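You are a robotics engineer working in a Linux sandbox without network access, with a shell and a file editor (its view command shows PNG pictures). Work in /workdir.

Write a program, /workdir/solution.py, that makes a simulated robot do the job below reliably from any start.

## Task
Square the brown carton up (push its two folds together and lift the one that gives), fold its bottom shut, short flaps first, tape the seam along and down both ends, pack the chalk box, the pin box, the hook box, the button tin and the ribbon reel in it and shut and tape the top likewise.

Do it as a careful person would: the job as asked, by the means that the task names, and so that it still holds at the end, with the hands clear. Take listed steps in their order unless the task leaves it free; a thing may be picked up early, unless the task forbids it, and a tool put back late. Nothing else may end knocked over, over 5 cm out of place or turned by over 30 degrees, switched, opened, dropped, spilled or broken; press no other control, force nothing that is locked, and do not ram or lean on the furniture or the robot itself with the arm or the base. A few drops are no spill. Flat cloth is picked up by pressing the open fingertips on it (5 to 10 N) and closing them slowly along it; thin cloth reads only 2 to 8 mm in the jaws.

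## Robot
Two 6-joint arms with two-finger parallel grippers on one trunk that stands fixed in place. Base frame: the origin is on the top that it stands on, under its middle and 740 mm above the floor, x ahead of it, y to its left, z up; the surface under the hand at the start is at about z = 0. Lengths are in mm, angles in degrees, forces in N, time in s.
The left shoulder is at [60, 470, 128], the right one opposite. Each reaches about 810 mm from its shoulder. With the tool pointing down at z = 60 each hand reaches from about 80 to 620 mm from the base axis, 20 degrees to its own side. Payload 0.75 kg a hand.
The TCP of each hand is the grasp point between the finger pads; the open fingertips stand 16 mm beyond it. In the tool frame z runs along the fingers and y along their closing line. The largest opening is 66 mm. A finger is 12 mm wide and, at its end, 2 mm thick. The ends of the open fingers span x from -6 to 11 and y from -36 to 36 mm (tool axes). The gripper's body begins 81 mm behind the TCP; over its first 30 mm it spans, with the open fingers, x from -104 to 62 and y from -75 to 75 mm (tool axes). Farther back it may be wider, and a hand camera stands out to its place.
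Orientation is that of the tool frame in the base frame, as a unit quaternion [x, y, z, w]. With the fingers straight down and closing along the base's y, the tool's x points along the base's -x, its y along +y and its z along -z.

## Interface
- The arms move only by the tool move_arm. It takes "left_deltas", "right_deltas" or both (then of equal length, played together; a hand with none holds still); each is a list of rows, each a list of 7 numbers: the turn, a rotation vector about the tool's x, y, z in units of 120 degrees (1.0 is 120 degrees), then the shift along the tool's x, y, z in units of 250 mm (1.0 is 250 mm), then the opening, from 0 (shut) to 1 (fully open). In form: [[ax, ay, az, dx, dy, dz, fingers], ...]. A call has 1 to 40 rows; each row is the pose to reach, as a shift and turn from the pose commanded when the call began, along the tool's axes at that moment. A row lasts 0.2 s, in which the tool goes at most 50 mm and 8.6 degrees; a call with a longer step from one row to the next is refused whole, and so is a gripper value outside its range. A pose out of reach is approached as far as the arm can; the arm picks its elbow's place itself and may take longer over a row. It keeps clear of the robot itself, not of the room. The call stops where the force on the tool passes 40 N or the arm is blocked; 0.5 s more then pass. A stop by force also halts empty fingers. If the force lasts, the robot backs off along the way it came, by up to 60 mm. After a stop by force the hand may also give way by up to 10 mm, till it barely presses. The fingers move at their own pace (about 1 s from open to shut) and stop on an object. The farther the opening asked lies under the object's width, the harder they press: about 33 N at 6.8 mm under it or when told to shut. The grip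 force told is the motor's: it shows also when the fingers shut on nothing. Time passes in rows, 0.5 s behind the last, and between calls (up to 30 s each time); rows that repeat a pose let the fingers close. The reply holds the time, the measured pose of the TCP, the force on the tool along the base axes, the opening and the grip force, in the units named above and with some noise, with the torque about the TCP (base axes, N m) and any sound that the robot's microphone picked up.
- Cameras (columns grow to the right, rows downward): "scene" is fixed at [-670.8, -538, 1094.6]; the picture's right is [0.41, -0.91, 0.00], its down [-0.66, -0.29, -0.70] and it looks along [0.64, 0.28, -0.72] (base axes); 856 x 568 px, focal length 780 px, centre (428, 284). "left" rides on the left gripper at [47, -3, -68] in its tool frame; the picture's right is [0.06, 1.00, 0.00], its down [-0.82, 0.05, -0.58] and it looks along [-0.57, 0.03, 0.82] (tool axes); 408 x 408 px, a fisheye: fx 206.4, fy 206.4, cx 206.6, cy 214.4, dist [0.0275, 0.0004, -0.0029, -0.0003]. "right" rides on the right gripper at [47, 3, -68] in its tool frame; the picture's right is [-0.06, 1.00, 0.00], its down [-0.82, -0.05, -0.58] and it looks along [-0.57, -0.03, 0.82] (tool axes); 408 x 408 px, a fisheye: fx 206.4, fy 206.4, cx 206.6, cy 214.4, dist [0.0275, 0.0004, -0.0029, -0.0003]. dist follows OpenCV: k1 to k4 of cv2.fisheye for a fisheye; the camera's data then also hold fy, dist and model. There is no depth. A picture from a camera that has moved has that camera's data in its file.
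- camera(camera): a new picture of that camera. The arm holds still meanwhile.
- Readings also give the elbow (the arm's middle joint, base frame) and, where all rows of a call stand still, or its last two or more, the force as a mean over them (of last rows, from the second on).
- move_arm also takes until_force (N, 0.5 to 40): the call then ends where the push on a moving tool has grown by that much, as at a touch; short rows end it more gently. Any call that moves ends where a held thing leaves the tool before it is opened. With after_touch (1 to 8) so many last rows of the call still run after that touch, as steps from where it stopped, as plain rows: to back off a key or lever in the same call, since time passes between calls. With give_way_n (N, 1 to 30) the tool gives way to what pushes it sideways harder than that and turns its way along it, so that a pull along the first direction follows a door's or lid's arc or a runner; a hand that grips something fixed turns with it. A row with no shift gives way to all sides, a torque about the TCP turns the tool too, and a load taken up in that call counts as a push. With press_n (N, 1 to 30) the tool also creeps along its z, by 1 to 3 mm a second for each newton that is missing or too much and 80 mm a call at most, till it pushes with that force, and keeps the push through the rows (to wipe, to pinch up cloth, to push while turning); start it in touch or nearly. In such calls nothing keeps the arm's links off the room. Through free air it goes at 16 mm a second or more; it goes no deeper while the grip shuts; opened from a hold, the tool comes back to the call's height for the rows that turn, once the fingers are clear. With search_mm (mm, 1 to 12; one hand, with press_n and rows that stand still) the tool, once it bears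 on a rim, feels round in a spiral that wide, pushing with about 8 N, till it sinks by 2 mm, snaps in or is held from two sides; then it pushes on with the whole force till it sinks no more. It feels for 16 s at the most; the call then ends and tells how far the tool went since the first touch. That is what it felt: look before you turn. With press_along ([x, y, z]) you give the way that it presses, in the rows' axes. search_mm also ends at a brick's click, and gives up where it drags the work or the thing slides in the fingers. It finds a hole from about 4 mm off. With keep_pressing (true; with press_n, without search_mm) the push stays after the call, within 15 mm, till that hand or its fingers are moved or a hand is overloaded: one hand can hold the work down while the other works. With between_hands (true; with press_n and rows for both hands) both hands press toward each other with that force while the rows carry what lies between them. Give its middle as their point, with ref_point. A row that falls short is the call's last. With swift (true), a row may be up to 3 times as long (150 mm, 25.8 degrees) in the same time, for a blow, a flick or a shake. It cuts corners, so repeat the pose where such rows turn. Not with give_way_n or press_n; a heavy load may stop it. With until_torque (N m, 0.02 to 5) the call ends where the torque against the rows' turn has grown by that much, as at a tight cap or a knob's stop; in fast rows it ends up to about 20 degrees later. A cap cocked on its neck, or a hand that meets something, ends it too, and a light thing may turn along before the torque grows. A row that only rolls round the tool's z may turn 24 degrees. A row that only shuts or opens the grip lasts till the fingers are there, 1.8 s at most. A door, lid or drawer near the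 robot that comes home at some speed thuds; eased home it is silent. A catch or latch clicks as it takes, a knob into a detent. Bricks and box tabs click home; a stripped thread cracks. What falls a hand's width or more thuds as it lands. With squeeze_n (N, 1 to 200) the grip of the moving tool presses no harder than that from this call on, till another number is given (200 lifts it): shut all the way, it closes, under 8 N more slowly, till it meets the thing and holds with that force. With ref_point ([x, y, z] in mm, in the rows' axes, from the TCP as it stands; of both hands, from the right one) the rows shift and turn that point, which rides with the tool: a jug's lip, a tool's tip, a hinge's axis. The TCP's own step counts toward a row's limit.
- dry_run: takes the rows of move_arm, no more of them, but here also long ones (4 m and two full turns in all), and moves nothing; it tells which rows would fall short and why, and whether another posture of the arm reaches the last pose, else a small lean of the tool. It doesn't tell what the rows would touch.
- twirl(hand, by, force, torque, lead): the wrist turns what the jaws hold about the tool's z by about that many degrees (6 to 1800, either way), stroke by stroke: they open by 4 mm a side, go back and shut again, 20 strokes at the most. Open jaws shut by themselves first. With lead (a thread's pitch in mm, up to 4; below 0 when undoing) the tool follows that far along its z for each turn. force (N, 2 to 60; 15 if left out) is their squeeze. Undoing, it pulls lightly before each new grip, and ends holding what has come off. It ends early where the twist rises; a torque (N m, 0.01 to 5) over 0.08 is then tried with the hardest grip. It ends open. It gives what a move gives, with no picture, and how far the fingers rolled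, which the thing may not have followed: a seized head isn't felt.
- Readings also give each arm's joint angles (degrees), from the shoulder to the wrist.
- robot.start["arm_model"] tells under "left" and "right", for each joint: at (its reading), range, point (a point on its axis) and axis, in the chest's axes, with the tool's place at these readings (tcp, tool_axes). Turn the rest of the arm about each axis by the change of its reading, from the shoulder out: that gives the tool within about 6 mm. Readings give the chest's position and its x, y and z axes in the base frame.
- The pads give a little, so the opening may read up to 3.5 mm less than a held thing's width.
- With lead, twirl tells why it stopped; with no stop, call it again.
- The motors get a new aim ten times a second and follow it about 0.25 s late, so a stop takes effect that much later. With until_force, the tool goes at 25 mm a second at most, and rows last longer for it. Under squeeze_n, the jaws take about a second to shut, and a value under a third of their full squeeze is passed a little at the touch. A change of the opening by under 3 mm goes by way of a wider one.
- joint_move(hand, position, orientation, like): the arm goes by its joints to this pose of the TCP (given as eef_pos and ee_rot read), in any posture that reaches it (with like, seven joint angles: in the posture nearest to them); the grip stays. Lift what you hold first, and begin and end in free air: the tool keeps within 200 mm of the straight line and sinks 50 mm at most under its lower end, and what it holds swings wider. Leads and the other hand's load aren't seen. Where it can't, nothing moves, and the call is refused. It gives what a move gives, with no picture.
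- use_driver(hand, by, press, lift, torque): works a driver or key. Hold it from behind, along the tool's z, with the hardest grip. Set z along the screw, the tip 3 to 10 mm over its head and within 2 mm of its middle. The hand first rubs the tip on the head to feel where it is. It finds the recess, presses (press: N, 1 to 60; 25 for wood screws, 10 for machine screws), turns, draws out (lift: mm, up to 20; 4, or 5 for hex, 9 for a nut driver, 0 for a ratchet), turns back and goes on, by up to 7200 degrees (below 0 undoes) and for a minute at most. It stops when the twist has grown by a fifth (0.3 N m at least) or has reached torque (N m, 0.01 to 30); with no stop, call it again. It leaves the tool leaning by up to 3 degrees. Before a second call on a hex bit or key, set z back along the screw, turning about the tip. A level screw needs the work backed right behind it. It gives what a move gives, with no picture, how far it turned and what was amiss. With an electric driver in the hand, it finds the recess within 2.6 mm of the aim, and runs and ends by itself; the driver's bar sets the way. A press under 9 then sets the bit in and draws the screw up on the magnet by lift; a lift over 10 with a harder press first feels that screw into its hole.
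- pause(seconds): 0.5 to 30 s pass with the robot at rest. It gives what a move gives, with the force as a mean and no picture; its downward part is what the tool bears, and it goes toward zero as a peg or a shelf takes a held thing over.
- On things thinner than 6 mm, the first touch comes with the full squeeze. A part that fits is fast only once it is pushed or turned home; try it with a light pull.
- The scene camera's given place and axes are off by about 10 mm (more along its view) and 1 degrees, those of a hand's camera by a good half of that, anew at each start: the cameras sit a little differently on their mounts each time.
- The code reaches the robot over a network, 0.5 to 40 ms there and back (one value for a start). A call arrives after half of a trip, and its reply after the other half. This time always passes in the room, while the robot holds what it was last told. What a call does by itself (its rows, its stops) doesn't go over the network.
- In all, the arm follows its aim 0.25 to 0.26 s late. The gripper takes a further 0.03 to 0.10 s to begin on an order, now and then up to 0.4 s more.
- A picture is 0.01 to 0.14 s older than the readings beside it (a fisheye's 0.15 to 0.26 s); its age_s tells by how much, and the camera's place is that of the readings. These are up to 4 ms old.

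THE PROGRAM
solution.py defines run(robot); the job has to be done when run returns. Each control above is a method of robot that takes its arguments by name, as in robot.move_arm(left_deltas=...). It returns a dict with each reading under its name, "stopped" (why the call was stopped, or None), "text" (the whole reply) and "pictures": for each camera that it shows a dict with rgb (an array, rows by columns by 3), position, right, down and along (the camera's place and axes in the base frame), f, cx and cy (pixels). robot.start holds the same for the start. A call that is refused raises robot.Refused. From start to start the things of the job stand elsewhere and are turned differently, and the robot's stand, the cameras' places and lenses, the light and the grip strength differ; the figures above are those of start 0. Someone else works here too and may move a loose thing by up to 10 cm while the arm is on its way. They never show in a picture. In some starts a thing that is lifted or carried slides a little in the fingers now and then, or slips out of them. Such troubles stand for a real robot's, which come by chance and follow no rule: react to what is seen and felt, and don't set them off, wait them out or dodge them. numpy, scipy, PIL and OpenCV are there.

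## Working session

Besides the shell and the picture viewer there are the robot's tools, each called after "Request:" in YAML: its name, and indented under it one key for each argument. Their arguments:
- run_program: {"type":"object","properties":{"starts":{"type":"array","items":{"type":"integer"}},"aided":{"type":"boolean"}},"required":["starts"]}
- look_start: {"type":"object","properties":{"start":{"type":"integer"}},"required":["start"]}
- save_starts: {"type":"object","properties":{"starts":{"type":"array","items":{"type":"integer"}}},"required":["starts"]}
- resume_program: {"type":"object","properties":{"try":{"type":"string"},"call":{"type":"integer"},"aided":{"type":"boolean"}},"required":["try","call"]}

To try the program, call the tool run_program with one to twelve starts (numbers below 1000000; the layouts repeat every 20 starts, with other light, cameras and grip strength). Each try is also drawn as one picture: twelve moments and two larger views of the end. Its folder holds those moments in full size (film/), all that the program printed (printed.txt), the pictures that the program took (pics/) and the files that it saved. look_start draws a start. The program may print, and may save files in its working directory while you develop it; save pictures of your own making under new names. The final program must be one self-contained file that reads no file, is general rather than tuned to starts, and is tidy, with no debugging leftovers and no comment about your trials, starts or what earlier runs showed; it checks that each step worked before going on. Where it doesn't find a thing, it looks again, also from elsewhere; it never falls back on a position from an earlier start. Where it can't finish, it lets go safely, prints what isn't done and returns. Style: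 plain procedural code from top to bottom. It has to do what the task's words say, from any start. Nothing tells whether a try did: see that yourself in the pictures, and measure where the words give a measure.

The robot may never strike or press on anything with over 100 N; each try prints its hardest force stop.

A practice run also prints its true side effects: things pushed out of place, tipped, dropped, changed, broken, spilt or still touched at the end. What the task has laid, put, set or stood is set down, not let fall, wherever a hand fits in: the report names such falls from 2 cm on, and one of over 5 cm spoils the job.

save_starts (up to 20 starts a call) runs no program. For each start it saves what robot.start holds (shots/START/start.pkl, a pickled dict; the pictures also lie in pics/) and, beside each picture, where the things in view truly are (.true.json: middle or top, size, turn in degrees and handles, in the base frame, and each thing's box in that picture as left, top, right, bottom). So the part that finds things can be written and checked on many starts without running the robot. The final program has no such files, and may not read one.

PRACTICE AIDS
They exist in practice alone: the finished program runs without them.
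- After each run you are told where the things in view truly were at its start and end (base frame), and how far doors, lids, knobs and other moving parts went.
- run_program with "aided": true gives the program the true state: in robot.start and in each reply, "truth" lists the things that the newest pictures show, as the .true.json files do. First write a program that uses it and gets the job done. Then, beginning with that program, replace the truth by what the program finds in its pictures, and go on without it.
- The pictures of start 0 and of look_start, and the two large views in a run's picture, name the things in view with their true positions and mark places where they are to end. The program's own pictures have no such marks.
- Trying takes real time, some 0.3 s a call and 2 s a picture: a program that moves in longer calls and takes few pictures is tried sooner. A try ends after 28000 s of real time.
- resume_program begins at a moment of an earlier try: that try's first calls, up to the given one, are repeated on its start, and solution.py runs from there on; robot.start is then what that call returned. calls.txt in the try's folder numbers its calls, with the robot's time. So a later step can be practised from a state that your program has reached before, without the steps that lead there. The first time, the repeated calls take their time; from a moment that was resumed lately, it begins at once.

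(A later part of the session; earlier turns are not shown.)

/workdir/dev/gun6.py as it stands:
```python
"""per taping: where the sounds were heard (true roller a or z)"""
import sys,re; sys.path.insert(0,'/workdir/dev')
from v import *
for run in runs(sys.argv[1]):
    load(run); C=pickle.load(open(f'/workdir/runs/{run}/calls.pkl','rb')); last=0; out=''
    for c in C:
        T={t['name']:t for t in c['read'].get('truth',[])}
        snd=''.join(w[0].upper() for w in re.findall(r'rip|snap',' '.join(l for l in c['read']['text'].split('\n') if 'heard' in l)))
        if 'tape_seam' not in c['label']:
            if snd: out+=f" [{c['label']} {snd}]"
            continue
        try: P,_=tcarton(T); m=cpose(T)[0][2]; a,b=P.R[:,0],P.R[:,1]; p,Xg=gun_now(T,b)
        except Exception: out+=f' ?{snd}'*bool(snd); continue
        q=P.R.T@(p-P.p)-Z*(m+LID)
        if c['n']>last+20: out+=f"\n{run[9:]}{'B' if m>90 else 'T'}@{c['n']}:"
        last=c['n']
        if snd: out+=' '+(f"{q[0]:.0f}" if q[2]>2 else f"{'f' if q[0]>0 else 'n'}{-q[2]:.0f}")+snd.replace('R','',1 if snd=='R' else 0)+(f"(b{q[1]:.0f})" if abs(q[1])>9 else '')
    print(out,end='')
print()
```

```bash
cd /workdir; grep -E '>> (!|PRINT|CRASH|whole)' runs/072*/log.txt | cut -c1-220
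```

```text
runs/072_start160/log.txt:>> whole True
runs/072_start160/log.txt:>> whole True
runs/072_start161/log.txt:>> whole True
runs/072_start161/log.txt:>> whole True
runs/072_start162/log.txt:>> whole True
runs/072_start162/log.txt:>> whole True
runs/072_start163/log.txt:>> whole True
runs/072_start163/log.txt:>> whole True
runs/072_start164/log.txt:>> whole True
runs/072_start164/log.txt:>> !344 stow_gun stopped in row 12 (right hand): the held thing left the tool; the commanded pose is now the measured one heard: thud
runs/072_start164/log.txt:>> PRINT 344 Setback: a thing has slipped from the right hand.
runs/072_start164/log.txt:>> PRINT 357 Setback: the tape gun is not to be seen.
runs/072_start164/log.txt:>> !373 gun_in_place/fetch_gun stopped in row 10 (right hand): the held thing left the tool; the commanded pose is now the measured one 
runs/072_start164/log.txt:>> PRINT 373 Setback: stopped in row 10 (right hand): the held thing left the tool; the commanded pose is now the measured one.
runs/072_start164/log.txt:>> PRINT 676 Setback: the tape gun is not to be seen.
runs/072_start164/log.txt:>> whole True
runs/072_start164/log.txt:>> !783 stow_gun/put_back None right hand out of reach, approached as far as the arm can: row 1 (row 1: the arm would meet the robot's body; short by 5.0 mm and 1.0 degrees)
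runs/072_start164/log.txt:>> !784 stow_gun/put_back None right hand out of reach, approached as far as the arm can: row 1 (row 1: the arm would meet the robot's body; short by 5.0 mm and 1.0 degrees)
runs/072_start165/log.txt:>> !92 bring_sleeve/drag stopped in row 3 (right hand): the force on the tool passed its limit at 40 N (the readings are from after the stop); the commanded pose is now the measured one 
runs/072_start165/log.txt:>> PRINT 175 Setback: the fold does not give.
runs/072_start165/log.txt:>> !237 fold_short_flaps stopped in row 2 (right hand): the force on the tool passed its limit at 42 N (the readings are from after the stop); the commanded pose is now the measured one 
runs/072_start165/log.txt:>> PRINT 237 Setback: stopped in row 2 (right hand): the force on the tool passed its limit at 42 N (the readings are from after the stop); the commanded pose is now the measured one.
runs/072_start165/log.txt:>> !269 fold_long_flaps stopped in row 29 (left hand): the force on the tool passed its limit at 41 N (the readings are from after the stop); the commanded pose is now the measured one 
runs/072_start165/log.txt:>> PRINT 269 Setback: stopped in row 29 (left hand): the force on the tool passed its limit at 41 N (the readings are from after the stop); the commanded pose is now the measured one.
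runs/072_start165/log.txt:>> !297 fold_short_flaps stopped in row 2 (left hand): the force on the tool passed its limit at 42 N (the readings are from after the stop); the commanded pose is now the measured one 
runs/072_start165/log.txt:>> PRINT 297 Setback: stopped in row 2 (left hand): the force on the tool passed its limit at 42 N (the readings are from after the stop); the commanded pose is now the measured one.
runs/072_start165/log.txt:>> PRINT 317 Setback: the carton is not to be seen.
runs/072_start165/log.txt:>> PRINT 337 Setback: the carton is not to be seen.
runs/072_start165/log.txt:>> PRINT 357 Setback: the carton is not to be seen.
runs/072_start165/log.txt:>> PRINT 377 Setback: the carton is not to be seen.
runs/072_start165/log.txt:>> PRINT 409 Setback: the carton is not to be seen.
runs/072_start165/log.txt:>> PRINT 429 Stopped: the carton is not to be seen. Not done: shutting and taping its bottom, packing it, shutting and taping its top, sliding the board back to its place, putting the tape gun b
runs/072_start166/log.txt:>> whole True
runs/072_start166/log.txt:>> !497 slide_board/slide/drag stopped in row 2 (left hand): the force on the tool passed its limit at 40 N (the readings are from after the stop); the commanded pose is now the measured one 
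runs/072_start166/log.txt:>> whole True
runs/072_start167/log.txt:>> whole True
runs/072_start167/log.txt:>> whole True
runs/072_start168/log.txt:>> !174 fold_short_flaps stopped in row 2 (right hand): the force on the tool passed its limit at 43 N (the readings are from after the stop); the commanded pose is now the measured one 
runs/072_start168/log.txt:>> PRINT 174 Setback: stopped in row 2 (right hand): the force on the tool passed its limit at 43 N (the readings are from after the stop); the commanded pose is now the measured one.
runs/072_start168/log.txt:>> !185 slide_carton stopped in row 3 (left hand): the force on the tool passed its limit at 44 N (the readings are from after the stop); the commanded pose is now the measured one 
runs/072_start168/log.txt:>> PRINT 185 Setback: stopped in row 3 (left hand): the force on the tool passed its limit at 44 N (the readings are from after the stop); the commanded pose is now the measured one.
runs/072_start168/log.txt:>> whole True
runs/072_start168/log.txt:>> whole True
runs/072_start169/log.txt:>> whole True
runs/072_start169/log.txt:>> PRINT 379 Setback: a long flap is in the way.
runs/072_start169/log.txt:>> whole True
runs/072_start170/log.txt:>> whole True
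runs/072_start170/log.txt:>> whole True
runs/072_start171/log.txt:>> whole True
runs/072_start171/log.txt:>> whole True
```

```bash
cd /workdir; export OMP_NUM_THREADS=1; python3 dev/gun6.py '072*' 2>&1 | cut -c1-220 | tail -60; wc -l src/*.py
```

```text
160B@309: f47 f29 f14 87 59 23 19 -8 -36RR -55 -87 -98 n22 n22 n42 n45S
160T@712: f45 f50SRSR f39 f22 121(b11) 78 50 17 -11 -38RR -54 -77 -93 n17 n24 n48 n50SRSR n46S
161B@293: f46 f13(b14) 97(b11) 82 46 14 -7 -34(b10) -57(b10) -79 -104 n27 n44 n45S
161T@717: f53RSR f40SR f22 120 81(b10) 55 19 -14 -34 -47 -76RR -89 n22 n45 n50SR n53S(b-11)
162B@286: f45 f15(b10) 101 76 42 10 -16 -34 -56RR -77 -102 n30 n47 n45S
162T@663: f54 f41SR f8 90 61 27 -3 -26 -44 -68 -82 -94 n23 n23 n46(b-11) n49SRSR(b-14) n44S(b-14)
163B@263: f56 f28 f14 91 63 29 -2 -32 -47 -67 -88 -93 n24 n45 n49S
163T@617: f44 f48SRSR f36 f21 119(b13) 87 61 27 -4RR -30 -50 -71 -90 -99 n21 n30 n46 n45SRSR n42S
164B@282: f48 f43 f22 f-1 66 31 -2 -30RR -51 -69(b9) -82 -93 n24 n43 n46S
164T@714: f45 f51SR f40SR f23 120(b12) 82 58 22 -8 -35RR -70RR -92 n22 n25 n47 n48SRSR n46S
166B@304: f47(b-11) f27 f11 120 86 58 23 -7 -35 -53 -75RR -95 n23 n30 n43 n44S
166T@750: f47 f51SR f39SR f22 119(b10) 80(b9) 55 20 -10 -35RR -53 -77 -91 n18 n25 n42 n51SR(b-11) n47SRS
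167B@245: f49 f29 f13 92 66 32 -1 -30RR -50 -69 -86 -93 n28 n44 n47S
167T@601: f48 f53SR f41SR f9 120(b26) 79(b10) 52 20 -11 -39RR -56 -74 -90 n22 n31 n43 n53SR n53 n49S
168B@309: f51 f39 f8 118(b19) 86 57 23 -9 -32 -44 -67 -84 -93 n17 n27(b-12) n42(b-12) n42S(b-15)
168T@722: f44 f33 f19 119(b10) 87 63(b-10) 27 -2 -22 -42 -66 -86 -96 n23 n42 n49SRSRS
169B@274: f53 f40 f11(b9) 93 72 38 36 2 -19RR -35 -62 -81 n16 n31 n43 n47S
169T@703: f44(b-9) f35 f20 f1 88 62 29 -1 -24 -41 -65 -84 -91 n19 n22 n46 n50SRSRS
170B@264: f45(b-13) f25 f7 87 61 27 -5 -31 -51 -70 -88 -98 n19 n27 n44 n40S
170T@647: f42(b-10) f47 f35 f20 f-2(b11) 85 64 28 -2 -31 -52RR -77 -97 n19 n28 n46 n48SRSR n45S
171B@266: f49 f31 f16 97 71 34 32 5 -24RR -46 -60 -82 -104 n28 n43 n47S
171T@635: f53RSR f42SR f10 99 79 41 12 -14RR -39 -62 -78 -108 n28 n45 n49SR(b-13) n46SRS(b-10)
  409 src/p1.py
  519 src/p2.py
  904 src/p3.py
 1832 total
```

```bash
cd /workdir; cat src/p1.py
```

```text
"""Squares the brown carton up, tapes its bottom, packs the five trimmings and tapes its top.

Lengths are in mm, angles in degrees, forces in N. A Pose is a point and a rotation matrix in the base frame.
For the carton, a runs along the seam (away from the robot) and b across it (to the left).
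"""
import re
from collections import namedtuple
from itertools import combinations
from types import SimpleNamespace

import cv2
import numpy as np
from scipy.spatial.transform import Rotation

X, Y, Z = np.eye(3)
LEFT, RIGHT = 'left', 'right'
Pose = namedtuple('Pose', 'p R')
rig = SimpleNamespace()  # the robot, its last reading, its errors, and what each hand was last told


class Trouble(Exception):
    """A step did not work."""


# ---------------------------------------------------------------- geometry

def sin(angle):
    return np.sin(np.radians(angle))


def cos(angle):
    return np.cos(np.radians(angle))


def tan(angle):
    return np.tan(np.radians(angle))


def unit(vector):
    return np.asarray(vector, float) / np.linalg.norm(vector)


def level(vector):
    return np.array([vector[0], vector[1], 0.])


def heading(vector):
    return np.degrees(np.arctan2(vector[1], vector[0]))


def wrapped(angle, period=360):
    return (angle + period / 2) % period - period / 2


def turn_by(vector):
    return cv2.Rodrigues(np.radians(vector))[0]


def turn(axis, angle):
    return turn_by(unit(axis) * angle)


def turn_vector(R):
    return np.degrees(Rotation.from_matrix(R).as_rotvec())


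def placed(x, y, yaw):
    return Pose(np.array([x, y, 0.]), turn(Z, yaw))


def yaw_of(pose):
    return heading(pose.R[:, 0])


def alike(pose, other):
    """A pose turned by half turns so that it lies as the other does."""
    return placed(*pose.p[:2], yaw_of(other) + wrapped(yaw_of(pose) - yaw_of(other), 180))


def local(pose, x=0., y=0., z=0.):
    return pose.p + pose.R @ [x, y, z]


def shifted(pose, shift):
    return Pose(pose.p + shift, pose.R)


def chained(first, *others):
    """Each pose taken in the frame of the one before."""
    for pose in others:
        first = Pose(local(first, *pose.p), first.R @ pose.R)
    return first


def inverse(pose):
    return Pose(-pose.R.T @ pose.p, pose.R.T)


def between(start, end, share):
    return Pose(start.p + (end.p - start.p) * share, start.R @ turn_by(turn_vector(start.R.T @ end.R) * share))


def apart(one, other):
    """Distance and angle between two poses."""
    return np.linalg.norm(one.p - other.p), np.linalg.norm(turn_vector(one.R.T @ other.R))


def pointing(fingers, camera_side):
    """Tool orientation with the fingers along one direction and the camera towards another."""
    z = unit(fingers)
    x = unit(camera_side - z * (camera_side @ z))
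    return np.column_stack([x, np.cross(z, x), z])


def slanted(toward, angle, camera_side):
    """Fingers down, but slanted by an angle towards a level direction."""
    return pointing(unit(toward) * sin(angle) - Z * cos(angle), camera_side)


def tips_at(point, R):
    return Pose(point - R[:, 2] * 16, R)


DOWN = pointing(-Z, -X)

# ---------------------------------------------------------------- the arms

SHOULDER = {LEFT: np.array([60., 470., 128.]), RIGHT: np.array([60., -470., 128.])}
MIRROR = {LEFT: -1, RIGHT: 1}
UPPER_ARM, FOREARM, HAND_LENGTH = np.array([60., 0., 300.]), 300., 199.7
JOINT_MIN = np.array([-175., -104., 2., -175., -105., -175.])
JOINT_MAX = np.array([175., 70., 178., 175., 126., 175.])
HAND_CORNERS = np.array([(-104, y, -81) for y in (-21, 21)] + [(62, y, -53) for y in (-15, 15)]
                        + [(x, y, z) for x in (-18, 18) for y in (-75, 75) for z in (-81, -111)], float)
FULL_OPENING = 66.
PARKED = Pose(np.array([260., 220., 300.]), DOWN)  # for the left hand
PAST_SHOULDER = Pose(np.array([335., -470., 390.]), slanted(X, 12, -X))  # clear of the leaflet, and the held gun of the arm


def joints_for(hand, pose):
    """The six joint angles for a tool pose; those of a stretched arm if it is too far."""
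    wrist = pose.p - pose.R[:, 2] * HAND_LENGTH - SHOULDER[hand]
    upper = np.linalg.norm(UPPER_ARM)
    span = min(np.linalg.norm(wrist), upper + FOREARM - 0.01)
    azimuth, polar = heading(wrist), np.degrees(np.arccos(unit(wrist)[2]))
    at_shoulder = np.degrees(np.arccos((upper ** 2 + span ** 2 - FOREARM ** 2) / (2 * upper * span)))
    at_wrist = np.degrees(np.arccos((FOREARM ** 2 + span ** 2 - upper ** 2) / (2 * FOREARM * span)))
    lift = polar - at_shoulder - np.degrees(np.arctan2(UPPER_ARM[0], UPPER_ARM[2]))
    M = (turn(Z, azimuth) @ turn(Y, polar + at_wrist)).T @ pose.R
    side = MIRROR[hand]
    return np.array([side * azimuth, lift, polar + at_wrist - lift, side * heading(M[:, 2]),
                     np.degrees(np.arccos(np.clip(M[2, 2], -1, 1))), side * heading([-M[2, 0], M[2, 1]])])


def pose_for(hand, q):
    side = MIRROR[hand]
    upper = turn(Z, side * q[0]) @ turn(Y, q[1])
    fore = upper @ turn(Y, q[2])
    R = fore @ turn(Z, side * q[3]) @ turn(Y, q[4]) @ turn(Z, side * q[5])
    return Pose(SHOULDER[hand] + upper @ UPPER_ARM + fore[:, 2] * FOREARM + R[:, 2] * HAND_LENGTH, R)


def joint_room(hand, pose):
    """Degrees left to the nearest joint limit, to a stretched arm, or till the left upper arm leans back to the wall."""
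    q = joints_for(hand, pose)
    return min((q - JOINT_MIN).min(), (JOINT_MAX - q).min(), q[2] - 25, q[1] + 18 if hand == LEFT else np.inf)


def base_room(hand, pose):
    """How much nearer to the arm's own base the hand may come."""
    return np.linalg.norm((pose.p + HAND_CORNERS @ pose.R.T - SHOULDER[hand])[:, :2], axis=1).min() - 112


def softness(hand, point):
    """Millimetres that the arm gives upwards for each newton."""
    return np.clip((np.linalg.norm(level(point - SHOULDER[hand])) - 90) / 330, 0.2, 1.2)


def bent(hand, pose, offsets):
    """Where the tool gets to from a pose if the joints turn on by these angles."""
    q = joints_for(hand, pose)
    old, new = pose_for(hand, q), pose_for(hand, q + offsets)
    return Pose(pose.p + new.p - old.p, new.R)


def pose_of(hand):
    """Where the tool truly is: its reading, corrected for the joints' errors."""
    read = Pose(np.array(rig.reading[hand + '_eef_pos'], float), Rotation.from_quat(rig.reading[hand + '_ee_rot']).as_matrix())
    return bent(hand, read, rig.error[hand][:6])


def tips_of(hand):
    return local(pose_of(hand), z=16)


def force_on(hand):
    return np.array(rig.reading[hand + '_contact_force'], float)


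def width_of(hand):
    return rig.reading[hand + '_width']


def camera_pose(shot):
    axes = np.column_stack([shot['right'], shot['down'], shot['along']])
    return Pose(np.array(shot['position'], float), Rotation.from_matrix(axes).as_matrix())


def connect(robot):
    rig.robot, rig.reading = robot, robot.start
    rig.error = {hand: np.zeros(12) for hand in SHOULDER}  # of the six joints, then of the camera's turn and place
    rig.aim = {hand: pose_of(hand) for hand in SHOULDER}
    rig.opening = {hand: FULL_OPENING for hand in SHOULDER}
    rig.mount, rig.heard = {}, []
    rig.taken = {}  # for a hand that carries something, the pose in which it took it
    rig.gun_home = None  # that pose for the tape gun when it was first taken
    for hand, tool in rig.aim.items():
        camera = camera_pose(robot.start['pictures'][hand])
        rig.mount[hand] = Pose(tool.R.T @ (camera.p - tool.p), tool.R.T @ camera.R)


def listen(reply):
    """Tape rips as it is laid, and snaps where a strip ends."""
    rig.heard += re.findall(r'\b(?:rip|snap)\b', ' '.join(re.findall(r'^heard(.*)', reply['text'], re.MULTILINE)))


def rows_for(hand, path):
    (p0, R0), *told = [bent(hand, pose, -rig.error[hand][:6]) for pose in [rig.aim[hand]] + path]
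    opening = min(1., rig.opening[hand] / FULL_OPENING)
    return [[*map(float, turn_vector(R0.T @ R) / 120), *map(float, R0.T @ (p - p0) / 250), float(opening)] for p, R in told]


def play(paths, hold=0, may_stop=False, **options):
    """Sends one pose a row to each hand. Tells whether it ran to its end; an unforeseen stop is Trouble.

    After a stop both arms aim at where they stand. A row that is just out of reach ends a call, and the next one goes on."""
    count = max(len(path) for path in paths.values()) + hold
    paths = {hand: (path + path[-1:] * count)[:count] for hand, path in paths.items()}
    while all(paths.values()):
        lead_in = in_steps({hand: [rig.aim[hand], path[0]] for hand, path in paths.items()}, 45, 8)
        paths = {hand: lead_in[hand] + path[1:] for hand, path in paths.items()}
        rig.reading = rig.robot.move_arm(**{hand + '_deltas': rows_for(hand, path[:40]) for hand, path in paths.items()}, **options)
        stopped, text = rig.reading['stopped'], rig.reading['text']
        listen(rig.reading)
        short = re.search(r'(\w+) hand out of reach.*?row (\d+).*?short by ([\d.]+)', text)
        played = int(short[2]) if short else 40
        for hand, path in paths.items():
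            rig.aim[hand], paths[hand] = path[:played][-1], path[played:]
        if stopped:
            rig.aim = {hand: pose_of(hand) for hand in SHOULDER}
            slipped = re.search(r'(\w+) hand\): the held thing left', stopped)
            if slipped and rig.taken.pop(slipped[1], None) and not may_stop:
                raise Trouble(f'a thing has slipped from the {slipped[1]} hand')
        elif short:
            hand, gap = short[1], float(short[3])
            rig.aim[hand] = between(rig.aim[hand], pose_of(hand), gap / max(gap, apart(rig.aim[hand], pose_of(hand))[0], 1))
            stopped = 'a place is out of reach' if gap > 6 else None
        if stopped and (may_stop or 'until_force' in options):
            return False
        if stopped:
            raise Trouble(stopped)
    return True


def in_steps(ways, mm, deg):
    """Divides the hands' ways, each a list of poses, into common steps of at most mm and deg."""
    paths = {hand: [] for hand in ways}
    for leg in range(min(len(way) for way in ways.values()) - 1):
        lengths = np.array([apart(way[leg], way[leg + 1]) for way in ways.values()])
        count = max(1, int(np.ceil((lengths / [mm, deg]).max())))
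        for hand, way in ways.items():
            paths[hand] += [between(way[leg], way[leg + 1], (row + 1) / count) for row in range(count)]
    return paths


def move(left=None, right=None, mm=30., deg=7., **options):
    """Straight lines through a pose or a list of poses for each hand."""
    ways = {hand: [rig.aim[hand]] + (goal if isinstance(goal, list) else [goal])
            for hand, goal in ((LEFT, left), (RIGHT, right)) if goal is not None}
    return play(in_steps(ways, mm, deg), **options)


def joint_path(hand, start, goal):
    first, last = joints_for(hand, start), joints_for(hand, goal)
    if last[2] < 13:
        raise Trouble('a place is out of reach')
    fine = [start] + [pose_for(hand, q) for q in np.linspace(first, last, 21)[1:]]
    count = int(np.ceil(20 * (np.array([apart(*pair) for pair in zip(fine, fine[1:])]) / [40, 7.5]).max())) + 1
    return [pose_for(hand, q) for q in np.linspace(first, last, count + 1)[1:]]


def swing(left=None, right=None, **options):
    """Goes by the joints, so that the wrist never meets its limit. The right hand passes its shoulder high up."""
    paths = {}
    if left is not None:
        paths[LEFT] = joint_path(LEFT, rig.aim[LEFT], left)
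    if right is not None:
        stops = [rig.aim[RIGHT], right]
        if (stops[0].p[1] - PAST_SHOULDER.p[1]) * (right.p[1] - PAST_SHOULDER.p[1]) < -2500:
            stops.insert(1, PAST_SHOULDER)
        paths[RIGHT] = [pose for leg in zip(stops, stops[1:]) for pose in joint_path(RIGHT, *leg)]
    return play(paths, **options)


def nudge(hand, shift, **options):
    return move(**{hand: shifted(rig.aim[hand], shift)}, **options)


def settle(*hands):
    """Takes up what the soft joints lag behind their aim."""
    goals = {hand: rig.aim[hand] for hand in hands}
    rig.aim.update({hand: pose_of(hand) for hand in hands})
    move(**goals, hold=1)


def follow(left=None, right=None, mm=12., deg=7., most=22.):
    """Like move, but step by step, aiming beyond each pose by as much as a load holds the soft arm back."""
    ways = {hand: [rig.aim[hand]] + way for hand, way in ((LEFT, left), (RIGHT, right)) if way}
    lead = {hand: np.zeros(3) for hand in ways}
    for poses in zip(*in_steps(ways, mm, deg).values()):
        move(**{hand: shifted(pose, lead[hand]) for hand, pose in zip(ways, poses)}, mm=10)
        for hand, pose in zip(ways, poses):
            lead[hand] += 0.6 * (pose.p - pose_of(hand).p)
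            lead[hand] *= most / max(most, np.linalg.norm(lead[hand]))


def touch(hand, height):
    """Feels down for what should stop the tool at a height, and once more if it stops early. Returns how much higher it is."""
    goal = Pose(level(rig.aim[hand].p), rig.aim[hand].R)
    for _ in range(2):
        move(**{hand: goal}, mm=min(5, 5 * softness(hand, goal.p + Z * height)), until_force=4)
        rig.aim[hand] = Pose(rig.aim[hand].p, goal.R)
        if pose_of(hand).p[2] < height + 8:
            break
    return pose_of(hand).p[2] - height


def press_down(hand, force):
    """Lowers a hand that is at most a little above something till it bears on it, without shoving it aside."""
    start = tips_of(hand)
    for _ in range(9):
        missing, drift = force - force_on(hand)[2], level(tips_of(hand) - start)
        if missing < 1 and np.linalg.norm(drift) < 2.5:
            return
        nudge(hand, -drift - Z * np.clip(missing * 0.6, 3, 7) * (missing > 0), mm=7)


def set_jaws(hand, opening, **options):
    rig.opening[hand] = opening
    play({hand: [rig.aim[hand]]}, hold=5, **options)


def wait(seconds):
    rig.reading = rig.robot.pause(seconds=seconds)


def take_hold(hand, name, width, force):
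    """Shuts the jaws on a thing that is to be carried."""
    set_jaws(hand, 0, squeeze_n=force)
    if not -6 < width_of(hand) - width < 8:
        raise Trouble(f'the hand has not got the {name}')
    rig.taken[hand] = Pose(pose_of(hand).p, rig.aim[hand].R)


def put_back(hand):
    grasp = rig.taken[hand]
    swing(**{hand: shifted(grasp, Z * 190)})
    move(**{hand: shifted(grasp, Z * 70)}, hold=1)
    settle(hand)
    move(**{hand: grasp}, mm=8, hold=1, may_stop=True, squeeze_n=18)
    rig.taken.pop(hand, None)
    settle(hand)
    set_jaws(hand, min(FULL_OPENING, width_of(hand) + 32))
    nudge(hand, Z * 120)


def withdraw(hands=(LEFT, RIGHT)):
    """Frees the hands and lifts them, away from the camera pole. What they carry goes back where it lay."""
    rig.taken = {hand: grasp for hand, grasp in rig.taken.items() if width_of(hand) > 12}
    for hand in hands:
        rig.aim[hand] = pose_of(hand)
        if hand not in rig.taken:
            rig.opening[hand] = min(FULL_OPENING, width_of(hand) + 14)
    play({hand: [rig.aim[hand]] for hand in hands}, hold=3, may_stop=True)
    for hand in hands:
        nudge(hand, Z * np.clip(250 - rig.aim[hand].p[2], 110 if hand in rig.taken else 20, 200), mm=20, may_stop=True)
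        if hand == LEFT:
            swing(left=PARKED, may_stop=True)
        else:
            nudge(RIGHT, -Y * np.clip(200 + rig.aim[RIGHT].p[1], 0, 100), mm=20, may_stop=True)
        if hand in rig.taken:
            put_back(hand)


def tried(step, *arguments, hands=(LEFT, RIGHT)):
    """Returns a step's result, or else True. After Trouble it withdraws the hands and returns None."""
    try:
        return step(*arguments) or True
    except Trouble as trouble:
        print(f'Setback: {trouble}.')
        withdraw(hands)
        return None


def retried(step, *arguments, hands=(LEFT, RIGHT)):
    """Gives a step that begins with a look three tries."""
    return tried(step, *arguments, hands=hands) or tried(step, *arguments, hands=hands) or step(*arguments)
```

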